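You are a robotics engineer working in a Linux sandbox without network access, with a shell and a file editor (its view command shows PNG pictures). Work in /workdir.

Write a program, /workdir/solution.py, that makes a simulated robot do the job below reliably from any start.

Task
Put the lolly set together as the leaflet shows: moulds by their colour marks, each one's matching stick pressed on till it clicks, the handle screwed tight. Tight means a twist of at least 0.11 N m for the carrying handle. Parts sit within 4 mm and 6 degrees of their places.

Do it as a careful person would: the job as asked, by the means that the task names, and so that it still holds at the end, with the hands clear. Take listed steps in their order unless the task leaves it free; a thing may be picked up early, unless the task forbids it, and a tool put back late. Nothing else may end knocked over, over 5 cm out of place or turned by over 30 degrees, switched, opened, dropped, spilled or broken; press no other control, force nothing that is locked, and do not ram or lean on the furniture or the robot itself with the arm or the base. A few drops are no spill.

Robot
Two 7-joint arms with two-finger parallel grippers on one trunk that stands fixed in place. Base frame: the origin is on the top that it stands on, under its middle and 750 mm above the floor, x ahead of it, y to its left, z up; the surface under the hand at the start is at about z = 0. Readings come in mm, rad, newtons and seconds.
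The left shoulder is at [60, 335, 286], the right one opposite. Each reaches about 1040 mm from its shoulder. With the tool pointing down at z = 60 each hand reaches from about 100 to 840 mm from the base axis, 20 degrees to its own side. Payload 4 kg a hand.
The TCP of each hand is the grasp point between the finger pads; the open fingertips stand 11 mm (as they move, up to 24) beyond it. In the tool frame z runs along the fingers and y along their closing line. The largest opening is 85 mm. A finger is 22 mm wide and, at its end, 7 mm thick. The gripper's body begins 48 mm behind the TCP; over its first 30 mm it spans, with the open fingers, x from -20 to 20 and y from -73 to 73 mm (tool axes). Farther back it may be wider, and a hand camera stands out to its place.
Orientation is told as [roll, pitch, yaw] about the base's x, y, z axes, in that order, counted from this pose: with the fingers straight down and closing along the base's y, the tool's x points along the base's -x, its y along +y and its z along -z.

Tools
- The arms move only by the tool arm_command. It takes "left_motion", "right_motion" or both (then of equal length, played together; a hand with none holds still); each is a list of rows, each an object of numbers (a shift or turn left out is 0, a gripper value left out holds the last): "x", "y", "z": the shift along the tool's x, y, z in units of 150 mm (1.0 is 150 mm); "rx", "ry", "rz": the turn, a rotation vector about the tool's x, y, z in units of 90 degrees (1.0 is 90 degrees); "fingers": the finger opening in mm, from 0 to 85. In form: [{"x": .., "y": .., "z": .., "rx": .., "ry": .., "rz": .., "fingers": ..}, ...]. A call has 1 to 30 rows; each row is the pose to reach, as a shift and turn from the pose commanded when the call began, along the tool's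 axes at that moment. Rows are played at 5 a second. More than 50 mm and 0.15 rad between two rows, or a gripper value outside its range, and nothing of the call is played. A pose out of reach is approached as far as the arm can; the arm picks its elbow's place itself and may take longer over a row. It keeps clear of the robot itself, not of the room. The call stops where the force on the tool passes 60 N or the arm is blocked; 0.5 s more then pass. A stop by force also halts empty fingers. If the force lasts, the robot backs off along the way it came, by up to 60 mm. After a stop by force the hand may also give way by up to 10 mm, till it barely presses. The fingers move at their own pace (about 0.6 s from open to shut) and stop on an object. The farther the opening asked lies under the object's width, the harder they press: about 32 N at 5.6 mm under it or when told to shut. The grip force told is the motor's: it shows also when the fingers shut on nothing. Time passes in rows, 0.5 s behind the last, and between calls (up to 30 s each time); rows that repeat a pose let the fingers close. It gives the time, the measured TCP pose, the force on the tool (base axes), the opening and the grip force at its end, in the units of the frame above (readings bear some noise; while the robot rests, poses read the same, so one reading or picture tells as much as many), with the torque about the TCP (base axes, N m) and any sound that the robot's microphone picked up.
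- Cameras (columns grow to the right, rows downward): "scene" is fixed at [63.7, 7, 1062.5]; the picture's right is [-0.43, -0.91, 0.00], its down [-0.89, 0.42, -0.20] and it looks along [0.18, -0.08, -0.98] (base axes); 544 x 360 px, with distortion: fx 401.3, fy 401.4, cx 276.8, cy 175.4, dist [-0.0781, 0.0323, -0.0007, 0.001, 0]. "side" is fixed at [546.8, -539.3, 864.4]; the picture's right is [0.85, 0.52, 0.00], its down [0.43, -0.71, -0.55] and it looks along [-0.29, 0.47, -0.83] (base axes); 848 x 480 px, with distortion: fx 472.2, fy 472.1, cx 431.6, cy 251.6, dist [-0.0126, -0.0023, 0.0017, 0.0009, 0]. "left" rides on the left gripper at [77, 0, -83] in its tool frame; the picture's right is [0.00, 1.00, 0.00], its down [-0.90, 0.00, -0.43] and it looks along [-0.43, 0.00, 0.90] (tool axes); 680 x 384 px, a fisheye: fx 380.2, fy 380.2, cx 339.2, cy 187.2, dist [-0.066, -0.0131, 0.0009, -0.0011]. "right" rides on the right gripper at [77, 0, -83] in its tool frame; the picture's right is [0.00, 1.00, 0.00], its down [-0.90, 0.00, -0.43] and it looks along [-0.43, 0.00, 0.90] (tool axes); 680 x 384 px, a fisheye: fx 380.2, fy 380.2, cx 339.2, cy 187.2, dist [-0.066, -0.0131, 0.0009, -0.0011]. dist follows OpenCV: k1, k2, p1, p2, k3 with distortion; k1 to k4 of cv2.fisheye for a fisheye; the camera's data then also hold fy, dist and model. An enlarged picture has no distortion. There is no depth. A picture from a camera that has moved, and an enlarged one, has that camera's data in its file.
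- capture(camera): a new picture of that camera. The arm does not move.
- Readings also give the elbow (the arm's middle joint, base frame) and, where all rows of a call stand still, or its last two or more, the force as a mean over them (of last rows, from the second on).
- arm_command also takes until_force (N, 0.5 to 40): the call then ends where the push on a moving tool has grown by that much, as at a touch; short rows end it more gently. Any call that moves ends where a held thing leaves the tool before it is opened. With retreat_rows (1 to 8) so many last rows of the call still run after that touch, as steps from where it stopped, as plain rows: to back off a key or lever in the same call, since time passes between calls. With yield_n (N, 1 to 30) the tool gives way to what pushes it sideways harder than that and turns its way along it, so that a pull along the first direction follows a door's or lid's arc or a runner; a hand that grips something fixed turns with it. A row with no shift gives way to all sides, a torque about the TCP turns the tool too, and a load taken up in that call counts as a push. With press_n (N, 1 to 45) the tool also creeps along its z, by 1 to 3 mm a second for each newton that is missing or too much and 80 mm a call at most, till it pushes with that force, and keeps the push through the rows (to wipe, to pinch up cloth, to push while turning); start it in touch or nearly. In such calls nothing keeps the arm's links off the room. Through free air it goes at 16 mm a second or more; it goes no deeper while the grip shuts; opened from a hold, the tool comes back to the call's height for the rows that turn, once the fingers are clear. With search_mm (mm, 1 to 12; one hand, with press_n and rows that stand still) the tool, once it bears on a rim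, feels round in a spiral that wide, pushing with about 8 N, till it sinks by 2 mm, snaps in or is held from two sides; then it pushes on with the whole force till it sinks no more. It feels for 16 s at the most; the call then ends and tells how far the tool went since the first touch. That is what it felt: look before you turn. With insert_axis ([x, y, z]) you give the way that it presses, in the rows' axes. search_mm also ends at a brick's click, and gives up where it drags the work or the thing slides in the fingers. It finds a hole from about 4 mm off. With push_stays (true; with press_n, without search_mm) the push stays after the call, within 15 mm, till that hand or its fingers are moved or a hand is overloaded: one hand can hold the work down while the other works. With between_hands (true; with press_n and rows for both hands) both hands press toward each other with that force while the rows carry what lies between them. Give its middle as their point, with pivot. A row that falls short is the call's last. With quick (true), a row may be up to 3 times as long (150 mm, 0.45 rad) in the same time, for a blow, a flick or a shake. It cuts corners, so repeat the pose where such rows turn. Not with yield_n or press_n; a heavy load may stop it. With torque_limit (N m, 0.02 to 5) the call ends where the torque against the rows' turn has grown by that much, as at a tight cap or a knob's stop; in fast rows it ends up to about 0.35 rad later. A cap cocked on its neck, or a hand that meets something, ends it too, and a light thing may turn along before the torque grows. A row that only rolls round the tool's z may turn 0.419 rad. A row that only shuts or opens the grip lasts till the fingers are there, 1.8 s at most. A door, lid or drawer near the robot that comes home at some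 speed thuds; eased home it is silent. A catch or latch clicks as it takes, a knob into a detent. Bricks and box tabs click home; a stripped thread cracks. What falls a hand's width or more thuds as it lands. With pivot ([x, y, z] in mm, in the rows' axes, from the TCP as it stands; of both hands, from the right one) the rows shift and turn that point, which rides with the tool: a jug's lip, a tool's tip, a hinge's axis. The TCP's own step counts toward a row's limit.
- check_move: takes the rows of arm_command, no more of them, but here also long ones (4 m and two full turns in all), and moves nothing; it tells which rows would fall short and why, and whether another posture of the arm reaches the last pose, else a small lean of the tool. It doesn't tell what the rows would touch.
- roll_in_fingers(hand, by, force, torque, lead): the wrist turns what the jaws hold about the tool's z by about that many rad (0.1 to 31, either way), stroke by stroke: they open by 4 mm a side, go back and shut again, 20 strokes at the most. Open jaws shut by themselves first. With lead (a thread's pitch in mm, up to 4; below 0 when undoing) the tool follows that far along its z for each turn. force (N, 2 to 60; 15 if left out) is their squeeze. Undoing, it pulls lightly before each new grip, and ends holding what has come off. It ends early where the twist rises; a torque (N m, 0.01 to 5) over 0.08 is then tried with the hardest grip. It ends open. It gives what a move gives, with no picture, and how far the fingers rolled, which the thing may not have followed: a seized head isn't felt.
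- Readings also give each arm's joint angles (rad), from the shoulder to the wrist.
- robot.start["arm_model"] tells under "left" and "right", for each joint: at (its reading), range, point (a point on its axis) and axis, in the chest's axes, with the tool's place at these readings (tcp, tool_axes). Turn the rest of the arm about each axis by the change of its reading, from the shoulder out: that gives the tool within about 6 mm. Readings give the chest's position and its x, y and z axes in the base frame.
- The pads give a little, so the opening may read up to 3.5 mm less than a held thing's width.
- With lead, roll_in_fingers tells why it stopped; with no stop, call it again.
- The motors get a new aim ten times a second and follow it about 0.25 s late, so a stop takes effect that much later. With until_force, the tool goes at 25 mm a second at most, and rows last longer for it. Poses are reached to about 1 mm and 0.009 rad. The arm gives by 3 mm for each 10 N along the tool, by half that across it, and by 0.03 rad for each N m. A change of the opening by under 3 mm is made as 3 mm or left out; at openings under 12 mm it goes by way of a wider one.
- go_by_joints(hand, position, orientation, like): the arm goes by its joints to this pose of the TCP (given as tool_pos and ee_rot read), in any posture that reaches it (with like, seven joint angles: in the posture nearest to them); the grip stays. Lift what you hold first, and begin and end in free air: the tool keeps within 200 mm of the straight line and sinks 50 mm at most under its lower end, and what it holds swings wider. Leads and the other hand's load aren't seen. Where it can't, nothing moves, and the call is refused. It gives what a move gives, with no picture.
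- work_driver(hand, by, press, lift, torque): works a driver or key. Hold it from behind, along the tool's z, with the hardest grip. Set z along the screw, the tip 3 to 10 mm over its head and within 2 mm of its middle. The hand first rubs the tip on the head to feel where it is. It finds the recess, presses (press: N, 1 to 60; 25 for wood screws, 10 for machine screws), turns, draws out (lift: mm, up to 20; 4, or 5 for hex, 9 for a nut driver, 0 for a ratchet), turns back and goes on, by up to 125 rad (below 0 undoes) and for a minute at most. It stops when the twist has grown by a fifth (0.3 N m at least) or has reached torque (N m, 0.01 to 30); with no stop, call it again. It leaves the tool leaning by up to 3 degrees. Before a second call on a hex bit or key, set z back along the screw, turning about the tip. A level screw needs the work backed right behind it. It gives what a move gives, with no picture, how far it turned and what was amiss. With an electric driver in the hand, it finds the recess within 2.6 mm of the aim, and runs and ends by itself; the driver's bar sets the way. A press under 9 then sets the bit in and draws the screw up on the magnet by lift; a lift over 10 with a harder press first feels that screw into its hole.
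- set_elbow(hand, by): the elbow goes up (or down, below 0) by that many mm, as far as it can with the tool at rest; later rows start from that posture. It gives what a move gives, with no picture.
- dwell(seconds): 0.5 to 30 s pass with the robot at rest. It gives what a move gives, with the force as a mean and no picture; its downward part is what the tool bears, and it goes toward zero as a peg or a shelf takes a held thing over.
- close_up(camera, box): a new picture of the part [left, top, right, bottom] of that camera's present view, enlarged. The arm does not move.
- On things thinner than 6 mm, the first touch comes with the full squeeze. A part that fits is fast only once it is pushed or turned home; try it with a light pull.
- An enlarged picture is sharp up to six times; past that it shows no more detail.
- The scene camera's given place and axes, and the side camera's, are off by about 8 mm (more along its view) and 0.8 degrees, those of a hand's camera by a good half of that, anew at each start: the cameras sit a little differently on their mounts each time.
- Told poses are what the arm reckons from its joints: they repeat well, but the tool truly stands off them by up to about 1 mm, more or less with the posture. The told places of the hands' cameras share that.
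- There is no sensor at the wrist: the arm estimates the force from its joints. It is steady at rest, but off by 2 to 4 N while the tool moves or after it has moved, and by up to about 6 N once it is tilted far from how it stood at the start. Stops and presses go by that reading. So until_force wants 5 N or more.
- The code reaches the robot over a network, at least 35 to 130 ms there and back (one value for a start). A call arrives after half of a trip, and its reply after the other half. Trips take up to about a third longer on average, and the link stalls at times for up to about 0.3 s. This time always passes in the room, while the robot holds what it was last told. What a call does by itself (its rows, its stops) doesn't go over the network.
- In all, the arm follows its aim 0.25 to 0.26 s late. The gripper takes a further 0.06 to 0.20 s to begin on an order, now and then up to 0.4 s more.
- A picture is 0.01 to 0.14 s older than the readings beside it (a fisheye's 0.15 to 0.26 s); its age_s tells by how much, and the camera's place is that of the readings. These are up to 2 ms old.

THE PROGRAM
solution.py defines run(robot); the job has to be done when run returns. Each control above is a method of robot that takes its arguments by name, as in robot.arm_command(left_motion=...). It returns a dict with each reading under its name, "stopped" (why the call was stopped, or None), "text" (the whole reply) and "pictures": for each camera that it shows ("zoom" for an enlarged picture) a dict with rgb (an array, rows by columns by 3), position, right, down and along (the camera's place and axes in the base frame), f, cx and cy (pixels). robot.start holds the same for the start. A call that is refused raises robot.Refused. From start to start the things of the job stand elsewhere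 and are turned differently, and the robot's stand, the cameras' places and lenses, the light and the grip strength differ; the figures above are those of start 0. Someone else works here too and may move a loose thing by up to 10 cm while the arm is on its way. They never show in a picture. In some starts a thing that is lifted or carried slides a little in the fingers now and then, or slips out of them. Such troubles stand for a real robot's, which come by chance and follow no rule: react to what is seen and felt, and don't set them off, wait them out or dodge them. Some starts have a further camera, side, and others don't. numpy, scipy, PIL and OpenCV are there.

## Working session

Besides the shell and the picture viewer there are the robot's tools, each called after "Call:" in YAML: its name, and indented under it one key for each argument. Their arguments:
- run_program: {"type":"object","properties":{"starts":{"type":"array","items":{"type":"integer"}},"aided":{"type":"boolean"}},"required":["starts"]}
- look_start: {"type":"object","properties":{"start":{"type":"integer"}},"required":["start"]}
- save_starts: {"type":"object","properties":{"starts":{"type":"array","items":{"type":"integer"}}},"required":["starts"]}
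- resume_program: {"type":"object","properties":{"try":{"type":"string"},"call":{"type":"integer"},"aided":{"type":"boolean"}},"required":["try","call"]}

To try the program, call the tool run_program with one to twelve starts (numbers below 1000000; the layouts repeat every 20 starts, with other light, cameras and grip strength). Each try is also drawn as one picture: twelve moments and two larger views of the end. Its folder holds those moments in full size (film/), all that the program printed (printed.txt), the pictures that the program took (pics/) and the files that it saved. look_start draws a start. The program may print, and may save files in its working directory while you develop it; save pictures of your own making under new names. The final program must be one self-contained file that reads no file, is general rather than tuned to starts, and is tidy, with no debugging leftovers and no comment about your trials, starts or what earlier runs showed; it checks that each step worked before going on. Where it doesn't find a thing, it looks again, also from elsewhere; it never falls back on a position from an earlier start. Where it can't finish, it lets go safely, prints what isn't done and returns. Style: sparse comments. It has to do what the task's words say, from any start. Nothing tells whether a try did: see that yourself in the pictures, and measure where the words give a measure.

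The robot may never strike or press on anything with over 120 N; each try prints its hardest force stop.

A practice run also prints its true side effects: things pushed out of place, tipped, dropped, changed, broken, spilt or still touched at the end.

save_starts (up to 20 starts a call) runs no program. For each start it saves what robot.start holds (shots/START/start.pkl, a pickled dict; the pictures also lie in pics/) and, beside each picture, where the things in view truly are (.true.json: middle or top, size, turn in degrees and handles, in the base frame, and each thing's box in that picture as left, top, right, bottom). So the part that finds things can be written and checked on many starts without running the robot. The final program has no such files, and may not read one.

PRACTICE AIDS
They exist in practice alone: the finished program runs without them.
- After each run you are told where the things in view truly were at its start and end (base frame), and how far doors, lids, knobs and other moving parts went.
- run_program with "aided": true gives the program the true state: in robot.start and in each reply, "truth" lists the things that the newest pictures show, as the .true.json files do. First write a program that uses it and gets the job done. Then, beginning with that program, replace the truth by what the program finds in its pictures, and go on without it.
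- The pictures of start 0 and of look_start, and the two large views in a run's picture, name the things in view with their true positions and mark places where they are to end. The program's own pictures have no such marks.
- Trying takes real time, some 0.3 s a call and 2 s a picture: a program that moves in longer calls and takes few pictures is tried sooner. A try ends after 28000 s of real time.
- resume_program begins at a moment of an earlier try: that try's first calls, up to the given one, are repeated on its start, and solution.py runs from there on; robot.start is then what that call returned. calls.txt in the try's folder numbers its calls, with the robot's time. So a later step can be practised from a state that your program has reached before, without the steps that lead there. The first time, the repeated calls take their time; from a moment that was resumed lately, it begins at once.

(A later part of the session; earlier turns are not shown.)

View /workdir/pics/scenes0.png

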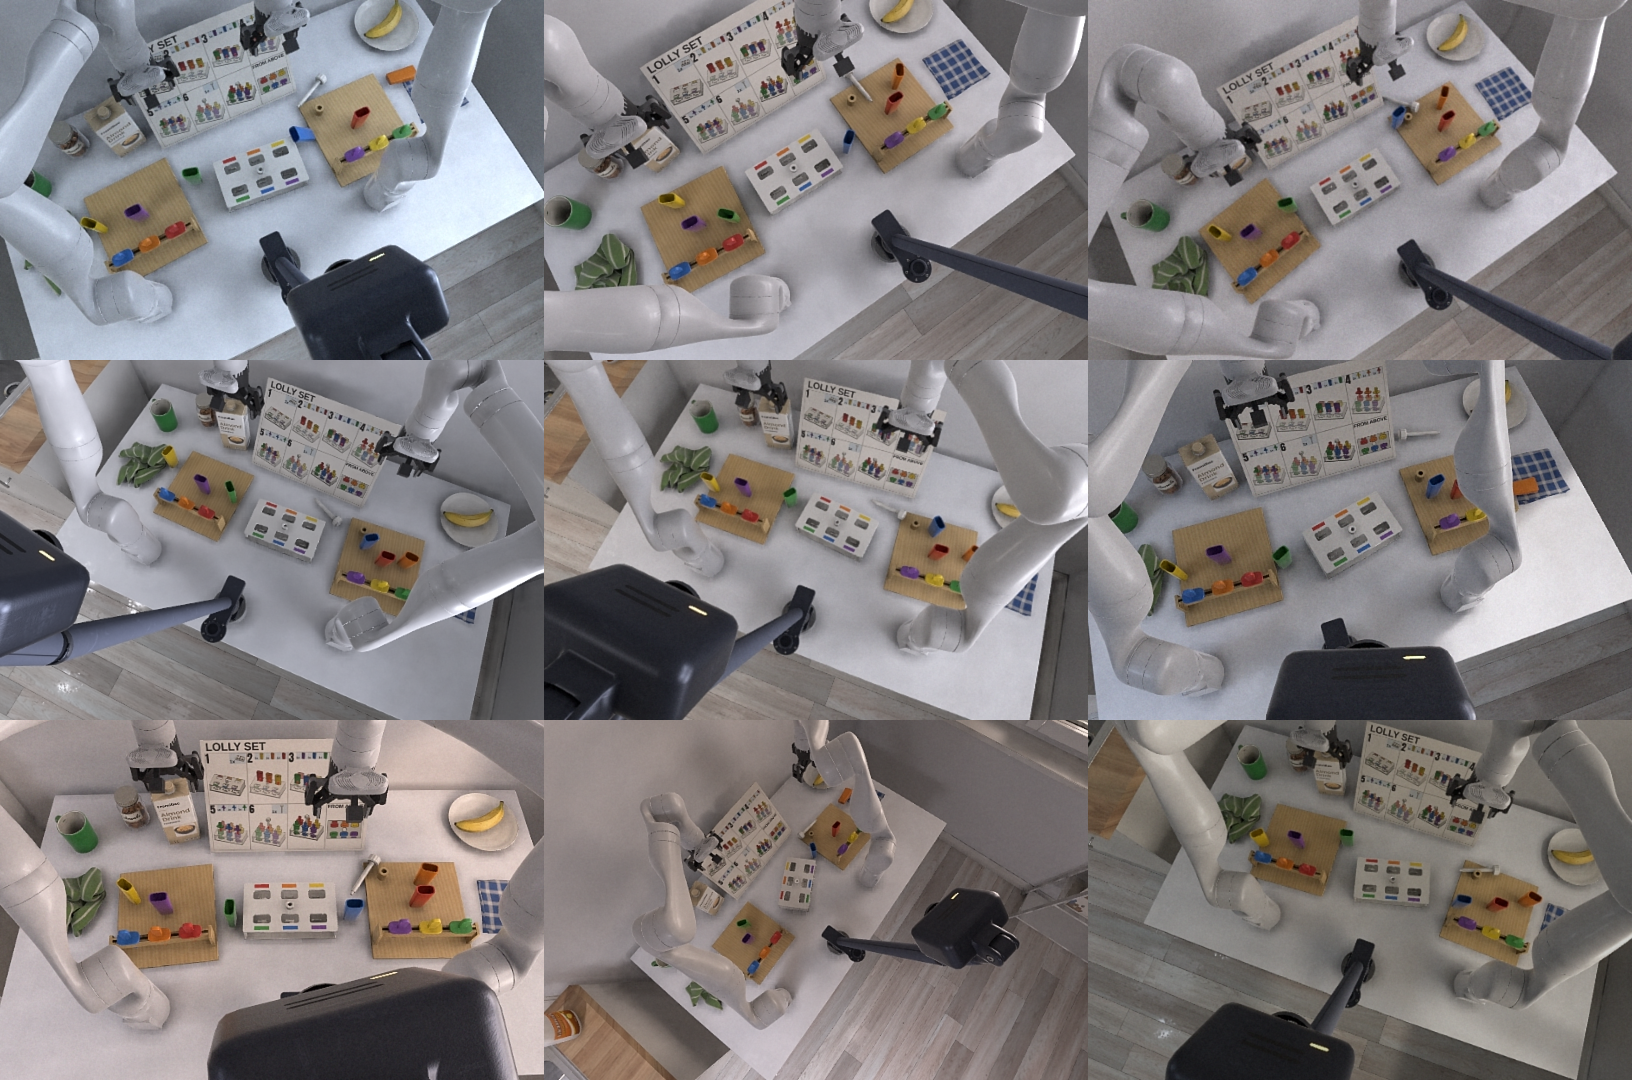

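View /workdir/pics/scenes1.png

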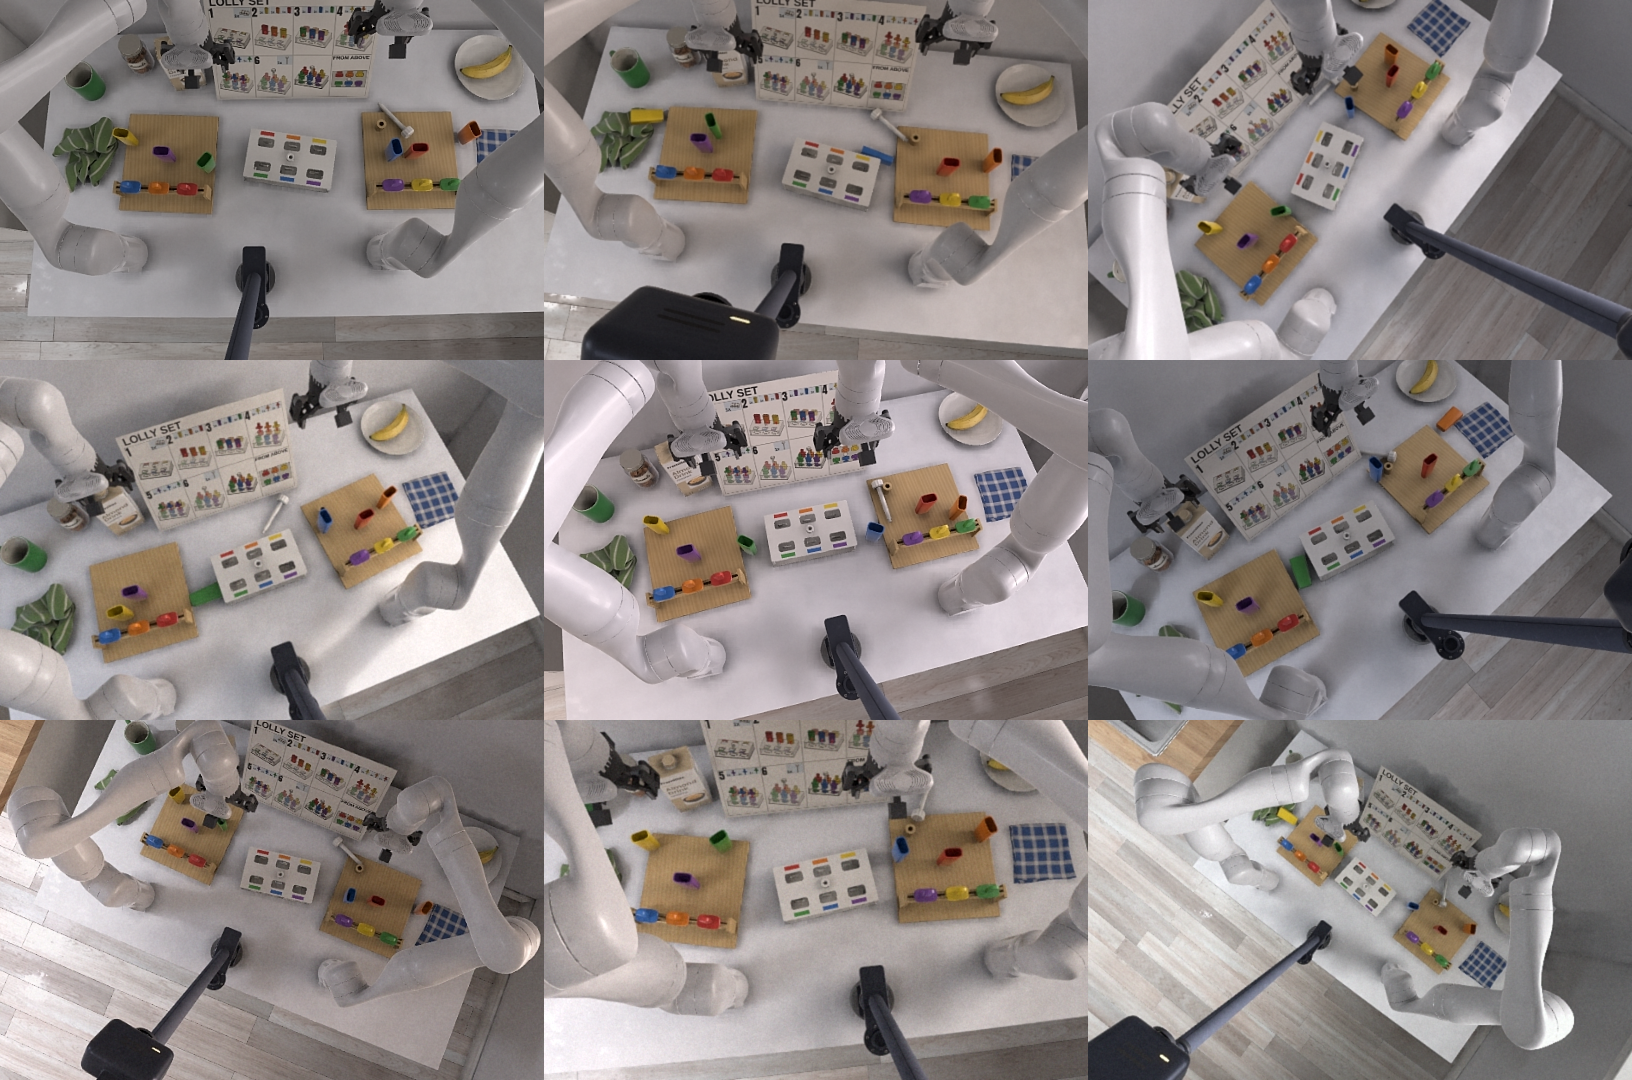

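```bash
cd /workdir; ls; cat > base.py <<'E'
import numpy as np, cv2, pickle, time
from scipy.spatial.transform import Rotation as Rot
R0=np.diag([-1.,1.,-1.])
def rot_of(r): return Rot.from_euler('xyz',r).as_matrix()@R0
def rpy_of(R): return Rot.from_matrix(R@R0).as_euler('xyz')
def Rz(a): return Rot.from_euler('z',a,degrees=True).as_matrix()
def Ry(a): return Rot.from_euler('y',a,degrees=True).as_matrix()
def Rx(a): return Rot.from_euler('x',a,degrees=True).as_matrix()
class B:
    def __init__(s,robot):
        s.r=robot; s.last=robot.start; s.n=0
    def pose(s,h): return np.array(s.last[h+'_tool_pos'],float), rot_of(s.last[h+'_ee_rot'])
    def move(s,h,p,R=None,f=None,step=45,**kw):
        p0,Ra=s.pose(h)
        R=Ra if R is None else R
        d=Ra.T@(np.array(p,float)-p0); w=Rot.from_matrix(Ra.T@R).as_rotvec()
        n=int(max(1,np.ceil(np.linalg.norm(d)/step),np.ceil(np.linalg.norm(w)/0.14)))
        rows=[]
        for i in range(1,n+1):
            a=d*i/n/150; b=w*i/n/(np.pi/2)
            row=dict(x=a[0],y=a[1],z=a[2],rx=b[0],ry=b[1],rz=b[2])
            if f is not None: row['fingers']=f
            rows.append({k:float(v) for k,v in row.items()})
        s.last=s.r.arm_command(**{h+'_motion':rows},**kw)
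        print(h,np.round(p,1),'->',s.last[h+'_tool_pos'],s.last[h+'_ee_rot'],s.last['stopped'],s.last[h+'_joint angles'])
        return s.last
    def shot(s,cam,name):
        r=s.r.capture(camera=cam); p=r['pictures'][cam]
        pickle.dump((p,r.get('truth')),open(name+'.pkl','wb'))
        return p
    def zoom(s,cam,box,name):
        r=s.r.close_up(camera=cam,box=box); p=r['pictures']['zoom']
        pickle.dump((p,r.get('truth')),open(name+'.pkl','wb'))
        print({a:(b if a!='rgb' else b.shape) for a,b in p.items()})
        return p
E
cat base.py > solution.py; cat >> solution.py <<'E'
def run(robot):
    b=B(robot)
    r=b.move('left',[330,300,330],R0)
    print(r['text']); print(r.keys(), r['pictures'].keys())
    r=b.move('right',[380,-50,300],Ry(-25)@R0)
    b.shot('right','leaf')
    b.zoom('right',[100,0,580,384],'leafz')
    b.zoom('right',[100,0,340,190],'leafz1')
    b.zoom('right',[340,0,580,190],'leafz2')
    b.zoom('right',[100,150,340,340],'leafz3')
    b.zoom('right',[340,150,580,340],'leafz4')
    r=b.move('right',[300,-60,230],Ry(25)@R0)
    b.shot('right','stand')
    b.zoom('right',[200,80,480,280],'standz')
    r=b.move('right',[330,-330,260],Ry(25)@R0)
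    b.shot('right','rb')
    r=b.move('right',[330,-400,330],R0)
    b.zoom('scene',[110,0,320,140],'leafs')
    b.zoom('side',[380,210,510,370],'sidez')
    b.zoom('side',[260,290,410,460],'sidez2')
    print(robot.check_move(right_motion=[dict(y=4)])['text'])
E
```

```text
pics
shots
start0
truths.py
```

Call:
run_program:
  starts: [0]
  aided: true

```text
start 0: the program ran to its end; ended at 11 s after 18 calls; force stops 0; side effects: none; picture: runs/002_start0/film.png
truly, at the start (base frame, mm): lolly stand middle [295.0, -62.0, 35.0], turned -90.0 degrees; red lolly mould middle [316.0, -367.0, 53.0], turned -89.0 degrees; orange lolly mould middle [395.0, -423.0, 53.0], turned -33.0 degrees; yellow lolly mould middle [385.0, 278.0, 53.0], turned -163.0 degrees; green lolly mould middle [374.0, 150.0, 53.0], turned 96.0 degrees; blue lolly mould middle [299.0, -210.0, 37.0], turned 1.0 degrees; purple lolly mould middle [321.0, 255.0, 53.0], turned -89.0 degrees; red lolly stick middle [229.0, 181.0, 75.0], turned -89.0 degrees; orange lolly stick middle [228.0, 253.0, 75.0], turned -89.0 degrees; yellow lolly stick middle [223.0, -369.0, 75.0], turned -89.0 degrees; green lolly stick middle [224.0, -441.0, 75.0], turned -89.0 degrees; blue lolly stick middle [227.0, 325.0, 75.0], turned -89.0 degrees; purple lolly stick middle [222.0, -297.0, 75.0], turned -89.0 degrees; carrying handle middle [428.0, -192.0, 15.0], turned 91.0 degrees; lid middle [550.0, 240.0, 201.0], turned -78.0 degrees; almond drink carton middle [550.0, 240.0, 102.0], turned -78.0 degrees
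truly, at the end (base frame, mm): lolly stand middle [295.0, -62.0, 35.0], turned -90.0 degrees; red lolly mould middle [316.0, -367.0, 53.0], turned -89.0 degrees; orange lolly mould middle [395.0, -423.0, 53.0], turned -33.0 degrees; yellow lolly mould middle [385.0, 278.0, 53.0], turned -163.0 degrees; green lolly mould middle [374.0, 150.0, 53.0], turned 96.0 degrees; blue lolly mould middle [299.0, -210.0, 37.0], turned 1.0 degrees; purple lolly mould middle [321.0, 255.0, 53.0], turned -89.0 degrees; red lolly stick middle [229.0, 181.0, 75.0], turned -89.0 degrees; orange lolly stick middle [228.0, 253.0, 75.0], turned -89.0 degrees; yellow lolly stick middle [223.0, -369.0, 75.0], turned -89.0 degrees; green lolly stick middle [224.0, -441.0, 75.0], turned -89.0 degrees; blue lolly stick middle [227.0, 325.0, 75.0], turned -89.0 degrees; purple lolly stick middle [222.0, -297.0, 75.0], turned -89.0 degrees; carrying handle middle [428.0, -192.0, 15.0], turned 91.0 degrees; lid middle [550.0, 240.0, 201.0], turned -78.0 degrees; drying board middle [313.0, 255.0, 38.0], turned -89.0 degrees
0e+00, -5.0e-04]), 'down': array([0.6348, 0.0013, 0.7728]), 'along': array([ 7.728e-01,  7.000e-04, -6.348e-01]), 'f': 765.6, 'cx': 678.2, 'cy': 601.9, 'age_s': 0.208, 'rgb': (680, 680, 3)}
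{'position': array([275.9, -50.2, 342.8]), 'right': array([-1.7e-03,  1.0e+00, -2.0e-04]), 'down': array([0.6347, 0.0011, 0.7728]), 'along': array([ 0.7728,  0.0012, -0.6347]), 'f': 761.4, 'cx': -1.8, 'cy': 601.4, 'age_s': 0.234, 'rgb': (680, 680, 3)}
{'position': array([275.9, -50.2, 342.8]), 'right': array([-1.8e-03,  1.0e+00,  1.0e-04]), 'down': array([0.6347, 0.001 , 0.7728]), 'along': array([ 0.7728,  0.0015, -0.6347]), 'f': 810.5, 'cx': 678.0, 'cy': 171.3, 'age_s': 0.228, 'rgb': (680, 680, 3)}
{'position': array([275.9, -50.3, 342.8]), 'right': array([-2.e-03,  1.e+00,  4.e-04]), 'down': array([0.6348, 0.001 , 0.7728]), 'along': array([ 0.7728,  0.0018, -0.6348]), 'f': 806.6, 'cx': -1.9, 'cy': 171.4, 'age_s': 0.222, 'rgb': (680, 680, 3)}
right [300 -60 230] -> [299.2, -59.9, 230.4] [0.003, 0.433, 0.002] None [2.993, -0.834, 1.777, 1.662, 0.412, 1.466, 1.861]
{'position': array([265.3, -60.2, 338.3]), 'right': array([-0.    ,  1.    ,  0.0034]), 'down': array([ 9.999e-01, -1.000e-04,  1.230e-02]), 'along': array([ 0.0123,  0.0034, -0.9999]), 'f': 840.9, 'cx': 337.6, 'cy': 358.3, 'age_s': 0.215, 'rgb': (680, 680, 3)}
right [ 330 -330  260] -> [330.4, -329.1, 259.8] [0.002, 0.44, 0.0] None [2.231, -0.824, 1.552, 1.787, 0.506, 1.737, 2.304]
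right [ 330 -400  330] -> [330.3, -400.6, 331.0] [-0.003, -0.004, 0.0] None [1.67, -0.738, 1.023, 1.873, 0.621, 1.686, 2.433]
{'position': array([  63.7,    7. , 1062.5]), 'right': array([-0.4251, -0.9051,  0.    ]), 'down': array([-0.8875,  0.4168, -0.1966]), 'along': array([ 0.178 , -0.0836, -0.9805]), 'f': 996.2, 'cx': 430.2, 'cy': 446.1, 'age_s': 0.021, 'rgb': (358, 544, 3)}
{'position': array([ 546.8, -539.3,  864.4]), 'right': array([0.8546, 0.5194, 0.    ]), 'down': array([ 0.4332, -0.7128, -0.5515]), 'along': array([-0.2864,  0.4713, -0.8342]), 'f': 1421.5, 'cx': 383.7, 'cy': 125.3, 'age_s': 0.044, 'rgb': (482, 848, 3)}
{'position': array([ 546.8, -539.3,  864.4]), 'right': array([0.8546, 0.5194, 0.    ]), 'down': array([ 0.4332, -0.7128, -0.5515]), 'along': array([-0.2864,  0.4713, -0.8342]), 'f': 1333.8, 'cx': 698.0, 'cy': -108.5, 'age_s': 0.038, 'rgb': (482, 848, 3)}
right hand would fall short: row 1 (row 1: the arm would meet the other arm; short by 6.0 mm and 0.0 rad; another posture of the arm reaches the last pose)
```

```bash
cd /workdir/runs/002_start0; ls . pics film; head -c 3500 printed.txt; cat calls.txt
```

```text
.:
calls.txt
film
film.png
leaf.pkl
leafs.pkl
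leafz.pkl
leafz1.pkl
leafz2.pkl
leafz3.pkl
leafz4.pkl
pics
printed.txt
rb.pkl
sidez.pkl
sidez2.pkl
solution.py
stand.pkl
standz.pkl

film:
00_0s.png
01_0s.png
02_0s.png
03_6s.png
04_6s.png
05_6s.png
06_6s.png
07_6s.png
08_6s.png
09_11s.png
10_11s.png
11_11s.png

pics:
000_left.json
000_left.png
000_right.json
000_right.png
000_scene.json
000_scene.png
000_side.json
000_side.png
003_right.json
003_right.png
004_zoom.json
004_zoom.png
005_zoom.json
005_zoom.png
006_zoom.json
006_zoom.png
007_zoom.json
007_zoom.png
008_zoom.json
008_zoom.png
011_right.json
011_right.png
012_zoom.json
012_zoom.png
014_right.json
014_right.png
016_zoom.json
016_zoom.png
017_zoom.json
017_zoom.png
018_zoom.json
018_zoom.png
left [330 300 330] -> [329.9, 300.1, 330.3] [-0.004, -0.004, 0.0] None [-0.065, -0.086, -0.15, 1.864, -0.016, 1.358, 3.06]
time: 2.4
left_tool_pos: [329.9, 300.1, 330.3]
left_ee_rot: [-0.004, -0.004, 0.0]
left_contact_force: [-0.4, -0.1, -1.4]
left_ft_torque: [0.08, -0.21, 0.07]
left_finger_gap: 85.0
left_grip_force: 0.1
left_joint angles: [-0.065, -0.086, -0.15, 1.864, -0.016, 1.358, 3.06]
left_elbow: [23.1, 333.1, 704.9]
right_tool_pos: [384.9, -251.8, 365.2]
right_ee_rot: [0.002, -0.002, 0.0]
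right_contact_force: [-0.1, 0.1, 0.1]
right_ft_torque: [-0.02, -0.02, 0.01]
right_finger_gap: 85.0
right_grip_force: 0.0
right_joint angles: [2.147, -0.482, 1.351, 1.648, 0.469, 1.602, 2.335]
right_elbow: [172.1, -483.1, 662.1]
left joints allow a turn about the tool's z of: [0.0, -6.109]
chest position: [-0.1, -0.1, 285.9]
chest axes: [[1.0, 0.0, 0.0], [0.0, 1.0, 0.0], [0.0, 0.0, 1.0]]
dict_keys(['stopped', 'text', 'time', 'left_tool_pos', 'left_ee_rot', 'left_contact_force', 'left_ft_torque', 'left_finger_gap', 'left_grip_force', 'left_joint angles', 'left_elbow', 'right_tool_pos', 'right_ee_rot', 'right_contact_force', 'right_ft_torque', 'right_finger_gap', 'right_grip_force', 'right_joint angles', 'right_elbow', "left joints allow a turn about the tool's z of", 'chest position', 'chest axes', 'truth', 'pictures']) dict_keys([])
right [380 -50 300] -> [380.2, -50.0, 299.6] [-0.004, -0.436, 0.002] None [2.978, -0.314, 1.758, 1.885, 0.798, 1.15, 1.634]
{'position': array([275.7, -49.9, 342.6]), 'right': array([-9.e-04,  1.e+00, -8.e-04]), 'down': array([0.635 , 0.0012, 0.7725]), 'along': array([ 7.725e-01,  2.000e-04, -6.350e-01]), 'f': 374.4, 'cx': 338.1, 'cy': 330.5, 'age_s': 0.224, 'rgb': (680, 680, 3)}
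{'position': array([275.9, -50.2, 342.8]), 'right': array([-1.4e-03,  1.0e+00, -5.0e-04]), 'down': array([0.6348, 0.0013, 0.7728]), 'along': array([ 7.728e-01,  7.000e-04, -6.348e-01]), 'f': 765.6, 'cx': 678.2, 'cy': 601.9, 'age_s': 0.208, 'rgb': (680, 680, 3)}
{'position': array([275.9, -50.2, 342.8]), 'right': array([-1.7e-03,  1.0e+00, -2.0e-04]), 'down': array([0.6347, 0.0011, 0.7728]), 'along': array([ 0.7728,  0.0012, -0.6347]), 'f': 761.4, 'cx': -1.8, 'cy': 601.4, 'age_s': 0.234, 'rgb': (680, 680, 3)}
{'position': array([275.9, -50.2, 342.8]), 'right': array([-1.8e-03,  1.0e+00,  1.0e-04]), 'down': array([0.6347, 0.001 , 0.7728]), 'along': array([ 0.7728,  0.0015, -0.6347]), 'f': 810.5, 'cx': 678.0, 'cy': 171.3, 'age_s': 0.228, 'rgb': (680, 680, 3)}
{'position': array([275.9, -50.3, 342.8]), 'right': array([-2.e-03,  1.e+00,  4.e-04]), 'down': array([0.6348, 0.001 , 0.7728]), 'along': array([ 0.7728,  0.0018, -0.6348]), 'f': 806.6, 'cx': -1.9, 'cy': 171.4, 'age_s': 0.222, 'rgb': (680, 680, 3)}
right [300 -60 230] -> [299.2, -59.9, 230.4] [0.003, 0.433, 0.002] None [2.993, -0.834, 1.777, 1.662, 0.412, 1.466, 1.861]
{'position': array([265.3, -60.2, 338.3]), 'right': array([-0.    ,  1.    ,  0.0034]), 'down': array([ 9.999e-01, -1.000e-04,  1.230e-02]), 'along': array([ 0.0123,  0.0034, -0.9999]), 'f': 840.9, 'cx': 337.6, 'cy': 358.3, 'age_s': 0.215, 'rgb': (680, 680, 3)}
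right [ 330 -330  260] -> [330.4, -329.1, 259.8] [0.002, 0.44, 0.0] None [2.231, -0.824, 1.552, 1.787, 0.506, 1.737, 2.304]
right [ 330 -400  330] -> [330.3, -400.6, 331.0] [-0.003, -0.004, 0.0] None [1.67, -0.738, 1.023, 1.873, 0.621, 1.686, 2.433]
{'position': array([  63.7,    7. , 1062.5]), 'right': array([-0.4251, -0.9051,  0.    ]), 'down': array([-0.8875,  0.4161 2.4 s arm_command
2 4.2 s arm_command
3 4.2 s capture
4 4.3 s close_up
5 4.3 s close_up
6 4.4 s close_up
7 4.4 s close_up
8 4.5 s close_up
9 6.5 s arm_command
10 6.5 s capture
11 6.5 s close_up
12 9.2 s arm_command
13 9.3 s capture
14 10.7 s arm_command
15 10.9 s close_up
16 10.9 s close_up
17 11.0 s close_up
18 11.1 s check_move
```

```bash
cd /workdir; cat > mont.py <<'E'
import sys
from PIL import Image, ImageDraw
out=sys.argv[1]; cols=int(sys.argv[2]); sc=float(sys.argv[3]); fs=sys.argv[4:]
ims=[Image.open(f).convert('RGB') for f in fs]
ims=[i.resize((int(i.width*sc),int(i.height*sc)),Image.LANCZOS) for i in ims]
w=max(i.width for i in ims); h=max(i.height for i in ims)
W=Image.new('RGB',(w*cols,h*((len(ims)+cols-1)//cols)))
for k,i in enumerate(ims):
    ImageDraw.Draw(i).text((3,3),'/'.join(fs[k].replace('pics/','').split('/')[-2:]),fill=(255,255,0))
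    W.paste(i,(w*(k%cols),h*(k//cols)))
W.save(out)
E
P=runs/002_start0/pics; python3 mont.py pics/m.png 2 1 $P/005_zoom.png $P/006_zoom.png $P/007_zoom.png $P/008_zoom.png; python3 -c "
from PIL import Image
Image.open('pics/m.png').rotate(180).save('pics/m.png')"; python3 mont.py pics/m2.png 2 1 $P/011_right.png $P/014_right.png $P/017_zoom.png $P/018_zoom.png
```

```text
(no output)
```

View /workdir/pics/m.png

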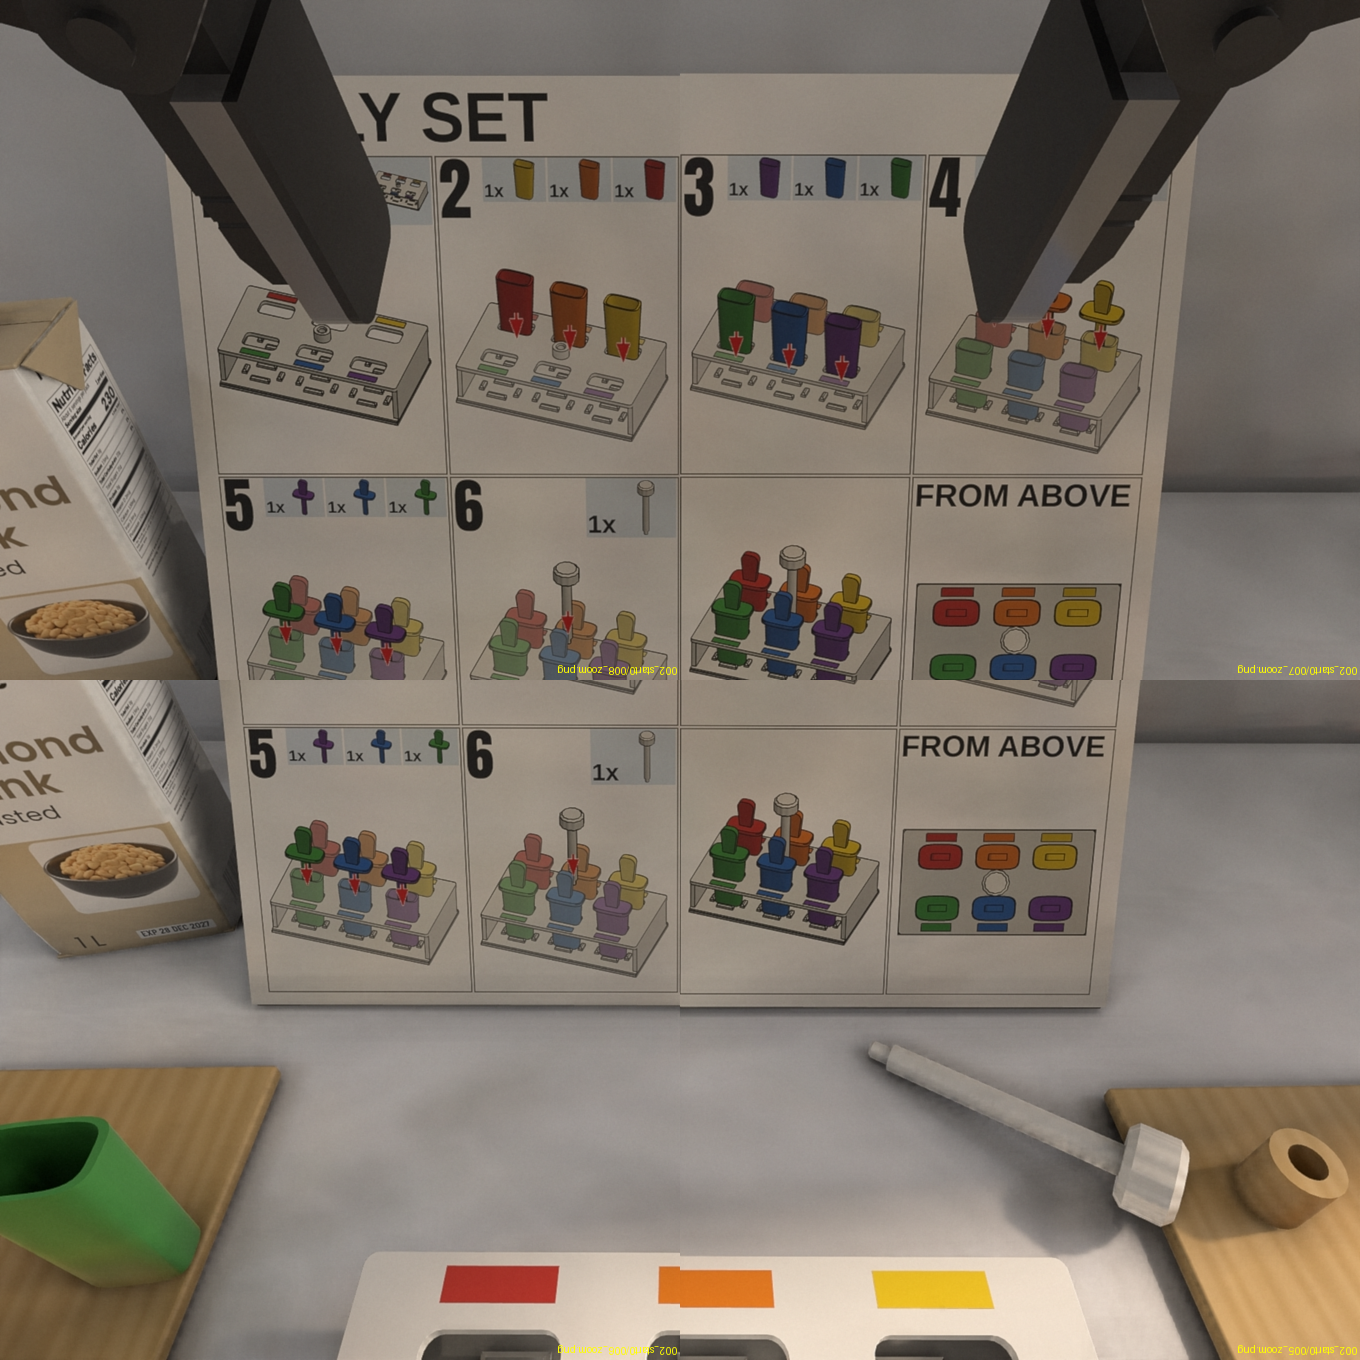

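View /workdir/pics/m2.png

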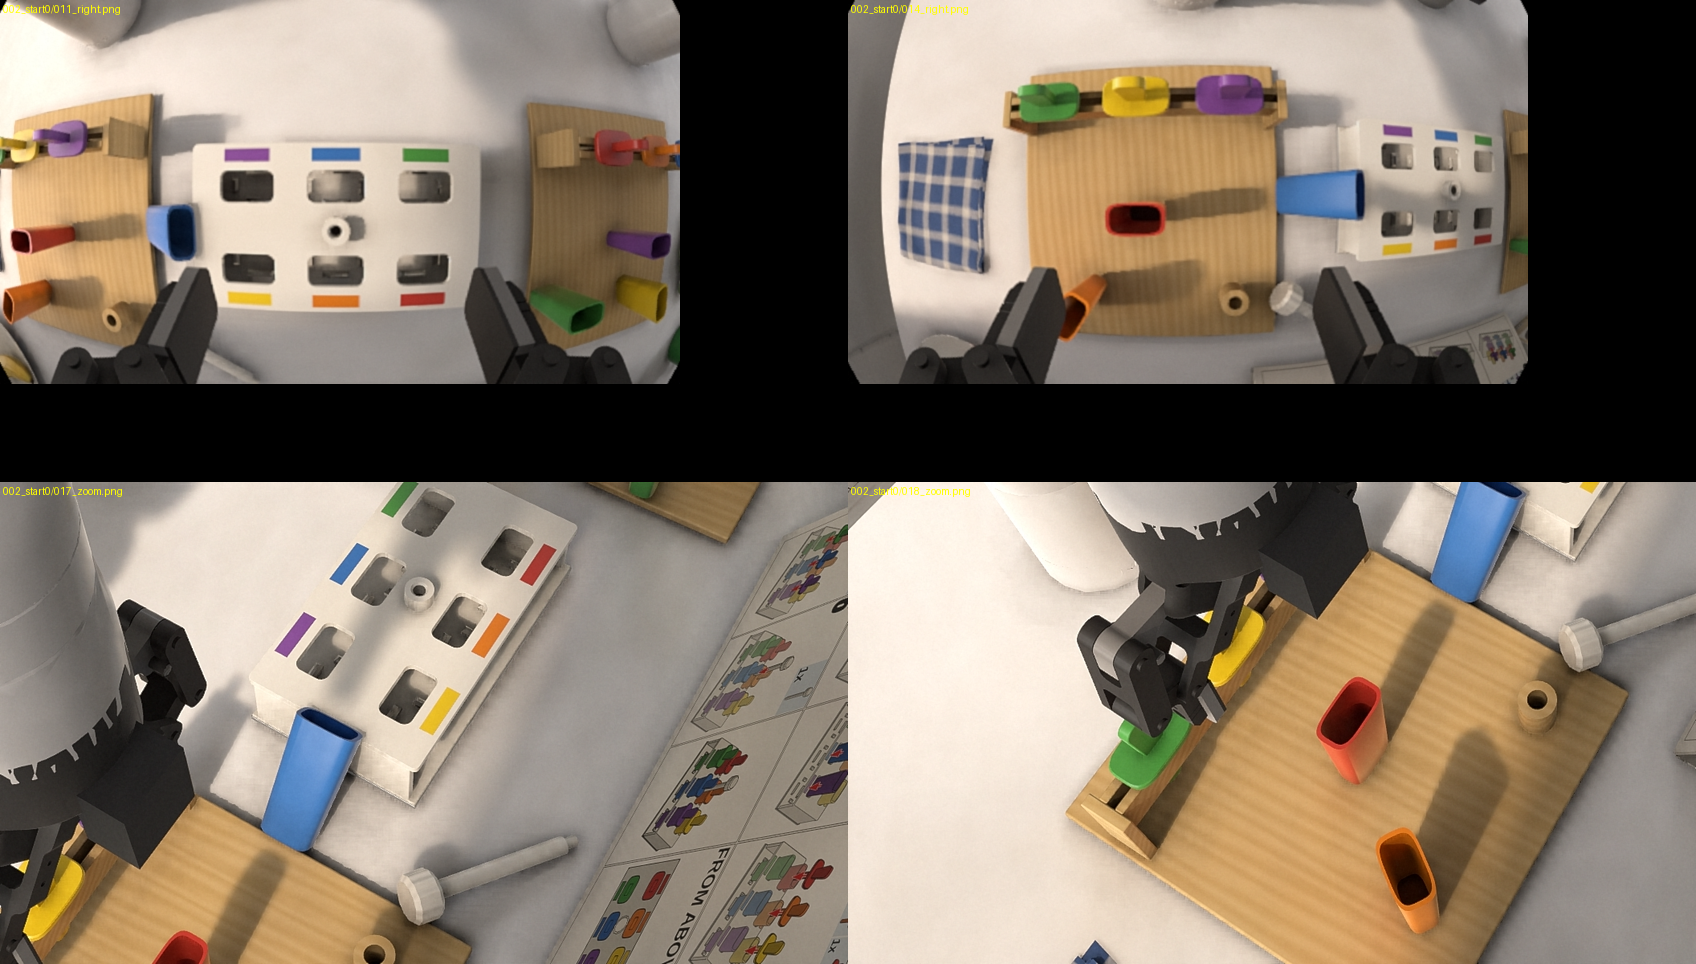

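View /workdir/runs/002_start0/pics/012_zoom.png

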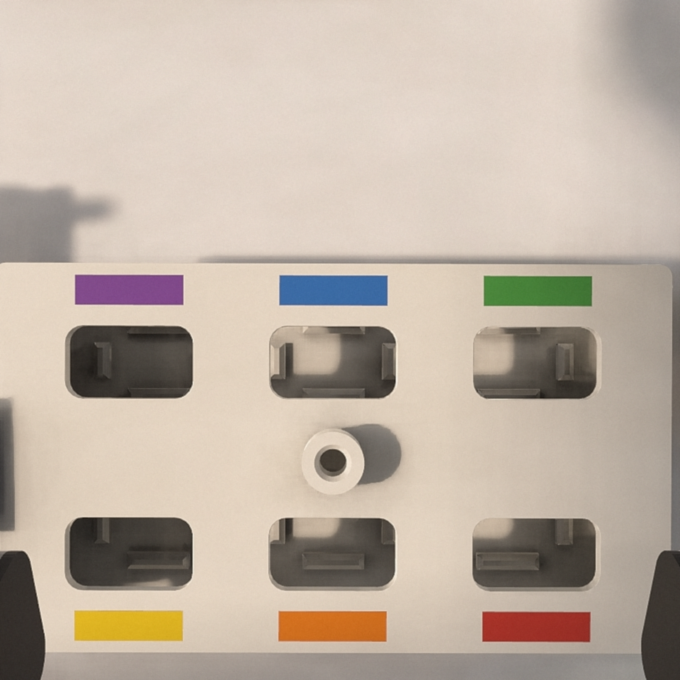

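```bash
cd /workdir; python3 - <<'E'
import pickle
for s in range(20):
    d=pickle.load(open(f'shots/{s}/start.pkl','rb'))
    print(s,d['left_tool_pos'],d['left_joint angles'],d['left_elbow'],'|',d['right_tool_pos'],d['right_joint angles'],d['right_elbow'],'side' in d['pictures'])
E
cat >> base.py <<'E'
CAM=np.array([77.,0,-83]); CAMAX=np.array([-0.4315,0,0.902])
def tool(phi,pitch=0,roll=0):
    # phi: azimuth of tool x; pitch: fingers swing toward the camera side
    return Rz(phi)@Ry(-pitch)@Rx(roll)@np.diag([1.,-1,-1])
def split(R):
    z=R[:,2]; ax=np.cross([0,0,-1],z); s=np.linalg.norm(ax)
    w=ax/max(s,1e-9)*np.arctan2(s,-z[2])
    x=Rot.from_rotvec(-w).apply(R[:,0])
    return w,np.degrees(np.arctan2(x[1],x[0]))
LOG=[]
def go(s,h,p,R,f=None,settle=2,step=45,**kw):
    p0,Ra=s.pose(h); p=np.array(p,float)
    w0,a0=split(Ra); w1,a1=split(R)
    S=np.array([60,335 if h=='left' else -335])
    az=lambda p,R:np.degrees(np.arctan2(*((p-310*R[:,2])[:2]-S)[::-1]))
    rel=np.degrees(s.last[h+'_joint angles'][6])*(-1 if h=='left' else 1)
    da=(a1-a0+180)%360-180
    daz=az(p,R)-az(p0,Ra)
    if rel+da-daz>180: da-=360
    if rel+da-daz<-180: da+=360
    n=int(max(1,np.ceil(np.linalg.norm(p-p0)/step),np.ceil((np.linalg.norm(w1-w0)+abs(np.radians(da)))/0.14)))
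    P=[(p0+(p-p0)*i/n,Rot.from_rotvec(w0+(w1-w0)*i/n).as_matrix()@tool(a0+da*i/n)) for i in range(1,n+1)]
    P+=[P[-1]]*settle
    while P:
        p0,Ra=s.pose(h); rows=[]
        for q,Q in P[:20]:
            a=Ra.T@(q-p0)/150; b=Rot.from_matrix(Ra.T@Q).as_rotvec()/(np.pi/2)
            row=dict(x=a[0],y=a[1],z=a[2],rx=b[0],ry=b[1],rz=b[2])
            if f is not None: row['fingers']=f
            rows.append({k:float(v) for k,v in row.items()})
        q0=s.last[h+'_joint angles']
        s.last=s.r.arm_command(**{h+'_motion':rows},**kw)
        LOG.append((h,q0,P[:20],s.last[h+'_joint angles'],s.pose(h)))
        P=P[20:]
    print(h,np.round(p,1),'err',np.round(s.pose(h)[0]-p,1),s.last['stopped'],s.last[h+'_joint angles'],s.last[h+'_elbow'])
    pickle.dump(LOG,open('log.pkl','wb'))
    return s.last
def view(s,h,target,dist,phi,pitch,name,half=130,roll=0,f=None):
    R=tool(phi,pitch,roll); p=np.array(target)-R@(CAM+CAMAX*dist)
    go(s,h,p,R,f=f)
    return zoom(s,h,half,name)
def zoom(s,h,half,name,c=(339,187)):
    r=s.r.close_up(camera=h,box=[max(0,c[0]-half),max(0,c[1]-half),min(680,c[0]+half),min(384,c[1]+half)]); p=r['pictures']['zoom']
    p['tool']=(np.array(r[h+'_tool_pos']),rot_of(r[h+'_ee_rot'])); p['hand']=h
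    p['read']={k:v for k,v in r.items() if k!='pictures'}
    pickle.dump(p,open(name+'.pkl','wb'))
    return p
E
cat base.py > solution.py; cat >> solution.py <<'E'
def run(robot):
    b=B(robot)
    S=[295,-62,55]
    go(b,'left',[380,250,330],tool(-90))
    for i,(phi,pitch,d) in enumerate([(180,25,300),(180,0,300),(90,25,320),(90,-10,300),(0,25,280),(0,0,300),(0,-25,330),(-60,10,300),(0,50,320)]):
        view(b,'right',S,d,phi,pitch,f'sr{i}',150)
    view(b,'right',[428,-192,15],300,90,25,'h0',100)
    view(b,'right',[428,-192,15],300,180,0,'h1',100)
    view(b,'right',[428,-192,15],320,-60,0,'h2',100)
    view(b,'right',[316,-367,55],260,0,25,'m0',80)
    view(b,'right',[316,-367,55],280,0,-30,'m1',80)
    view(b,'right',[316,-367,55],280,90,-30,'m2',80)
    view(b,'right',[316,-367,55],280,-90,-30,'m3',80)
    view(b,'right',[223,-369,85],280,0,-30,'k0',170)
    view(b,'right',[223,-441,100],230,-60,-20,'k1',80)
    view(b,'right',[223,-369,100],230,0,0,'k2',80)
    go(b,'right',[380,-300,330],tool(0))
    for i,(phi,pitch,d) in enumerate([(180,25,300),(180,0,300),(-90,25,320),(-90,-10,300),(0,25,280),(0,0,300),(0,-25,330),(60,10,300)]):
        view(b,'left',S,d,phi,pitch,f'sl{i}',150)
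    view(b,'left',[330,-150,330],330,90,-55,'g_',170)
    go(b,'right',[330,-150,270],tool(0)); zoom(b,'left',130,'g0')
    go(b,'right',[330,-150,270],tool(90)); zoom(b,'left',130,'g1')
    go(b,'right',[330,-150,270],tool(-90),f=50); zoom(b,'left',130,'g2')
    go(b,'right',[330,-150,270],tool(-90),f=24,settle=5); zoom(b,'left',130,'g3')
    go(b,'right',[330,-150,270],tool(-90),f=0,settle=5); zoom(b,'left',130,'g4')
    print(b.last['text'])
E
```

```text
0 [433.6, 153.6, 278.2] [-0.033, 0.346, -0.648, 1.609, 0.216, 1.257, 2.491] [199.0, 341.0, 683.1] | [384.9, -251.7, 365.2] [2.147, -0.482, 1.351, 1.648, 0.469, 1.602, 2.335] [172.1, -483.1, 662.1] True
1 [446.8, 110.0, 283.4] [0.147, 0.401, -0.541, 1.494, 0.208, 1.304, 2.433] [220.9, 313.0, 673.9] | [422.4, -181.8, 316.4] [-0.342, 0.351, -1.009, 1.574, 0.3, 1.382, 2.447] [189.0, -385.1, 682.9] True
2 [420.3, 344.7, 363.8] [-1.012, 0.623, -1.723, 1.529, 0.62, 1.691, 2.482] [176.9, 540.0, 631.0] | [375.2, -21.7, 354.2] [0.784, 0.309, 0.017, 1.335, -0.005, 1.499, 2.375] [154.2, -243.9, 686.9] True
3 [389.9, 243.5, 343.3] [-0.791, 0.6, -1.744, 1.639, 0.592, 1.611, 2.18] [215.1, 503.9, 636.2] | [438.1, -140.3, 296.4] [0.075, 0.337, -0.539, 1.536, 0.176, 1.316, 2.508] [196.1, -326.0, 684.1] True
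4 [436.4, 146.5, 337.4] [-0.079, 0.346, -0.759, 1.438, 0.236, 1.45, 2.461] [196.8, 348.2, 682.9] | [457.8, -293.0, 306.6] [-0.768, 0.641, -1.492, 1.571, 0.639, 1.522, 2.4] [229.0, -509.0, 626.9] True
5 [469.3, 274.6, 289.7] [-0.606, 0.49, -1.133, 1.573, 0.452, 1.367, 2.567] [213.8, 447.1, 659.9] | [444.3, -119.2, 337.6] [0.148, 0.349, -0.515, 1.382, 0.173, 1.452, 2.48] [200.2, -315.0, 682.0] True
6 [459.4, 17.9, 366.6] [0.567, 0.485, -0.175, 1.038, 0.082, 1.623, 2.424] [226.7, 230.0, 659.1] | [541.9, -473.3, 265.2] [0.206, 0.588, 0.874, 1.365, -0.449, 1.391, -2.482] [293.9, -288.8, 633.0] True
7 [480.5, 253.7, 281.7] [-0.6, 0.681, -1.389, 1.545, 0.67, 1.475, 2.328] [269.0, 486.0, 617.2] | [364.7, -96.1, 340.4] [0.368, 0.197, -0.354, 1.543, 0.072, 1.414, 2.414] [137.1, -307.2, 699.0] True
8 [540.4, 55.9, 288.3] [0.298, 0.651, -0.457, 1.056, 0.271, 1.487, 2.447] [304.1, 261.0, 622.0] | [481.0, -445.2, 289.2] [0.393, 0.429, 0.99, 1.548, -0.363, 1.361, -2.51] [229.1, -269.1, 665.9] True
9 [478.9, 255.8, 263.3] [-0.218, 0.374, -0.548, 1.604, 0.204, 1.222, 2.773] [205.0, 368.9, 679.1] | [436.9, -146.3, 315.8] [-0.037, 0.344, -0.688, 1.496, 0.218, 1.379, 2.477] [197.1, -341.8, 683.0] True
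10 [448.5, 101.1, 275.3] [0.182, 0.417, -0.518, 1.492, 0.211, 1.286, 2.419] [225.9, 306.0, 672.1] | [470.8, -271.7, 343.0] [-0.644, 0.538, -1.321, 1.429, 0.518, 1.566, 2.501] [221.9, -464.1, 650.8] True
11 [429.0, 165.2, 293.3] [-0.07, 0.314, -0.653, 1.599, 0.195, 1.295, 2.527] [185.0, 344.9, 687.0] | [460.4, -288.8, 340.9] [-0.735, 0.552, -1.405, 1.471, 0.543, 1.569, 2.498] [212.1, -481.9, 648.0] True
12 [424.1, 178.0, 272.9] [-0.122, 0.312, -0.679, 1.676, 0.206, 1.227, 2.538] [184.1, 352.0, 687.2] | [358.1, -115.7, 359.8] [0.255, 0.154, -0.433, 1.538, 0.065, 1.464, 2.45] [121.1, -319.9, 702.2] True
13 [482.0, 251.3, 287.8] [-0.412, 0.442, -0.888, 1.531, 0.347, 1.335, 2.628] [218.0, 407.0, 668.0] | [484.8, -245.0, 322.2] [-0.497, 0.524, -1.15, 1.426, 0.475, 1.494, 2.506] [236.0, -435.9, 653.2] True
14 [424.2, 178.0, 314.8] [-0.183, 0.297, -0.768, 1.573, 0.209, 1.358, 2.534] [175.0, 359.1, 689.9] | [364.1, -95.2, 343.6] [0.398, 0.192, -0.316, 1.538, 0.059, 1.421, 2.423] [133.9, -305.1, 699.1] True
15 [516.1, 297.4, 270.4] [-0.515, 0.557, -0.962, 1.475, 0.459, 1.349, 2.665] [244.8, 443.8, 645.9] | [443.7, -120.0, 309.1] [0.059, 0.386, -0.648, 1.456, 0.232, 1.379, 2.426] [214.7, -328.0, 676.8] True
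16 [361.1, 105.2, 362.9] [0.297, 0.173, -0.415, 1.504, 0.07, 1.478, 2.429] [128.9, 314.9, 701.0] | [457.4, -293.8, 268.6] [-0.766, 0.717, -1.513, 1.662, 0.721, 1.464, 2.32] [248.0, -527.0, 606.9] True
17 [408.4, 421.1, 348.5] [0.143, 0.113, 0.461, 1.614, -0.051, 1.424, -2.819] [111.1, 329.0, 704.2] | [374.6, -33.8, 334.4] [0.714, 0.295, -0.054, 1.419, 0.016, 1.429, 2.375] [156.0, -253.9, 689.1] True
18 [365.0, 93.2, 345.5] [0.435, 0.192, -0.276, 1.527, 0.054, 1.428, 2.428] [133.9, 302.0, 699.0] | [466.6, -277.5, 348.0] [-0.672, 0.527, -1.335, 1.429, 0.511, 1.578, 2.515] [215.0, -466.0, 652.8] True
19 [484.5, 246.4, 281.7] [-0.38, 0.447, -0.862, 1.536, 0.347, 1.318, 2.623] [221.8, 403.0, 666.9] | [491.4, -232.4, 318.3] [-0.433, 0.525, -1.091, 1.408, 0.463, 1.482, 2.501] [243.1, -423.8, 653.0] True
```

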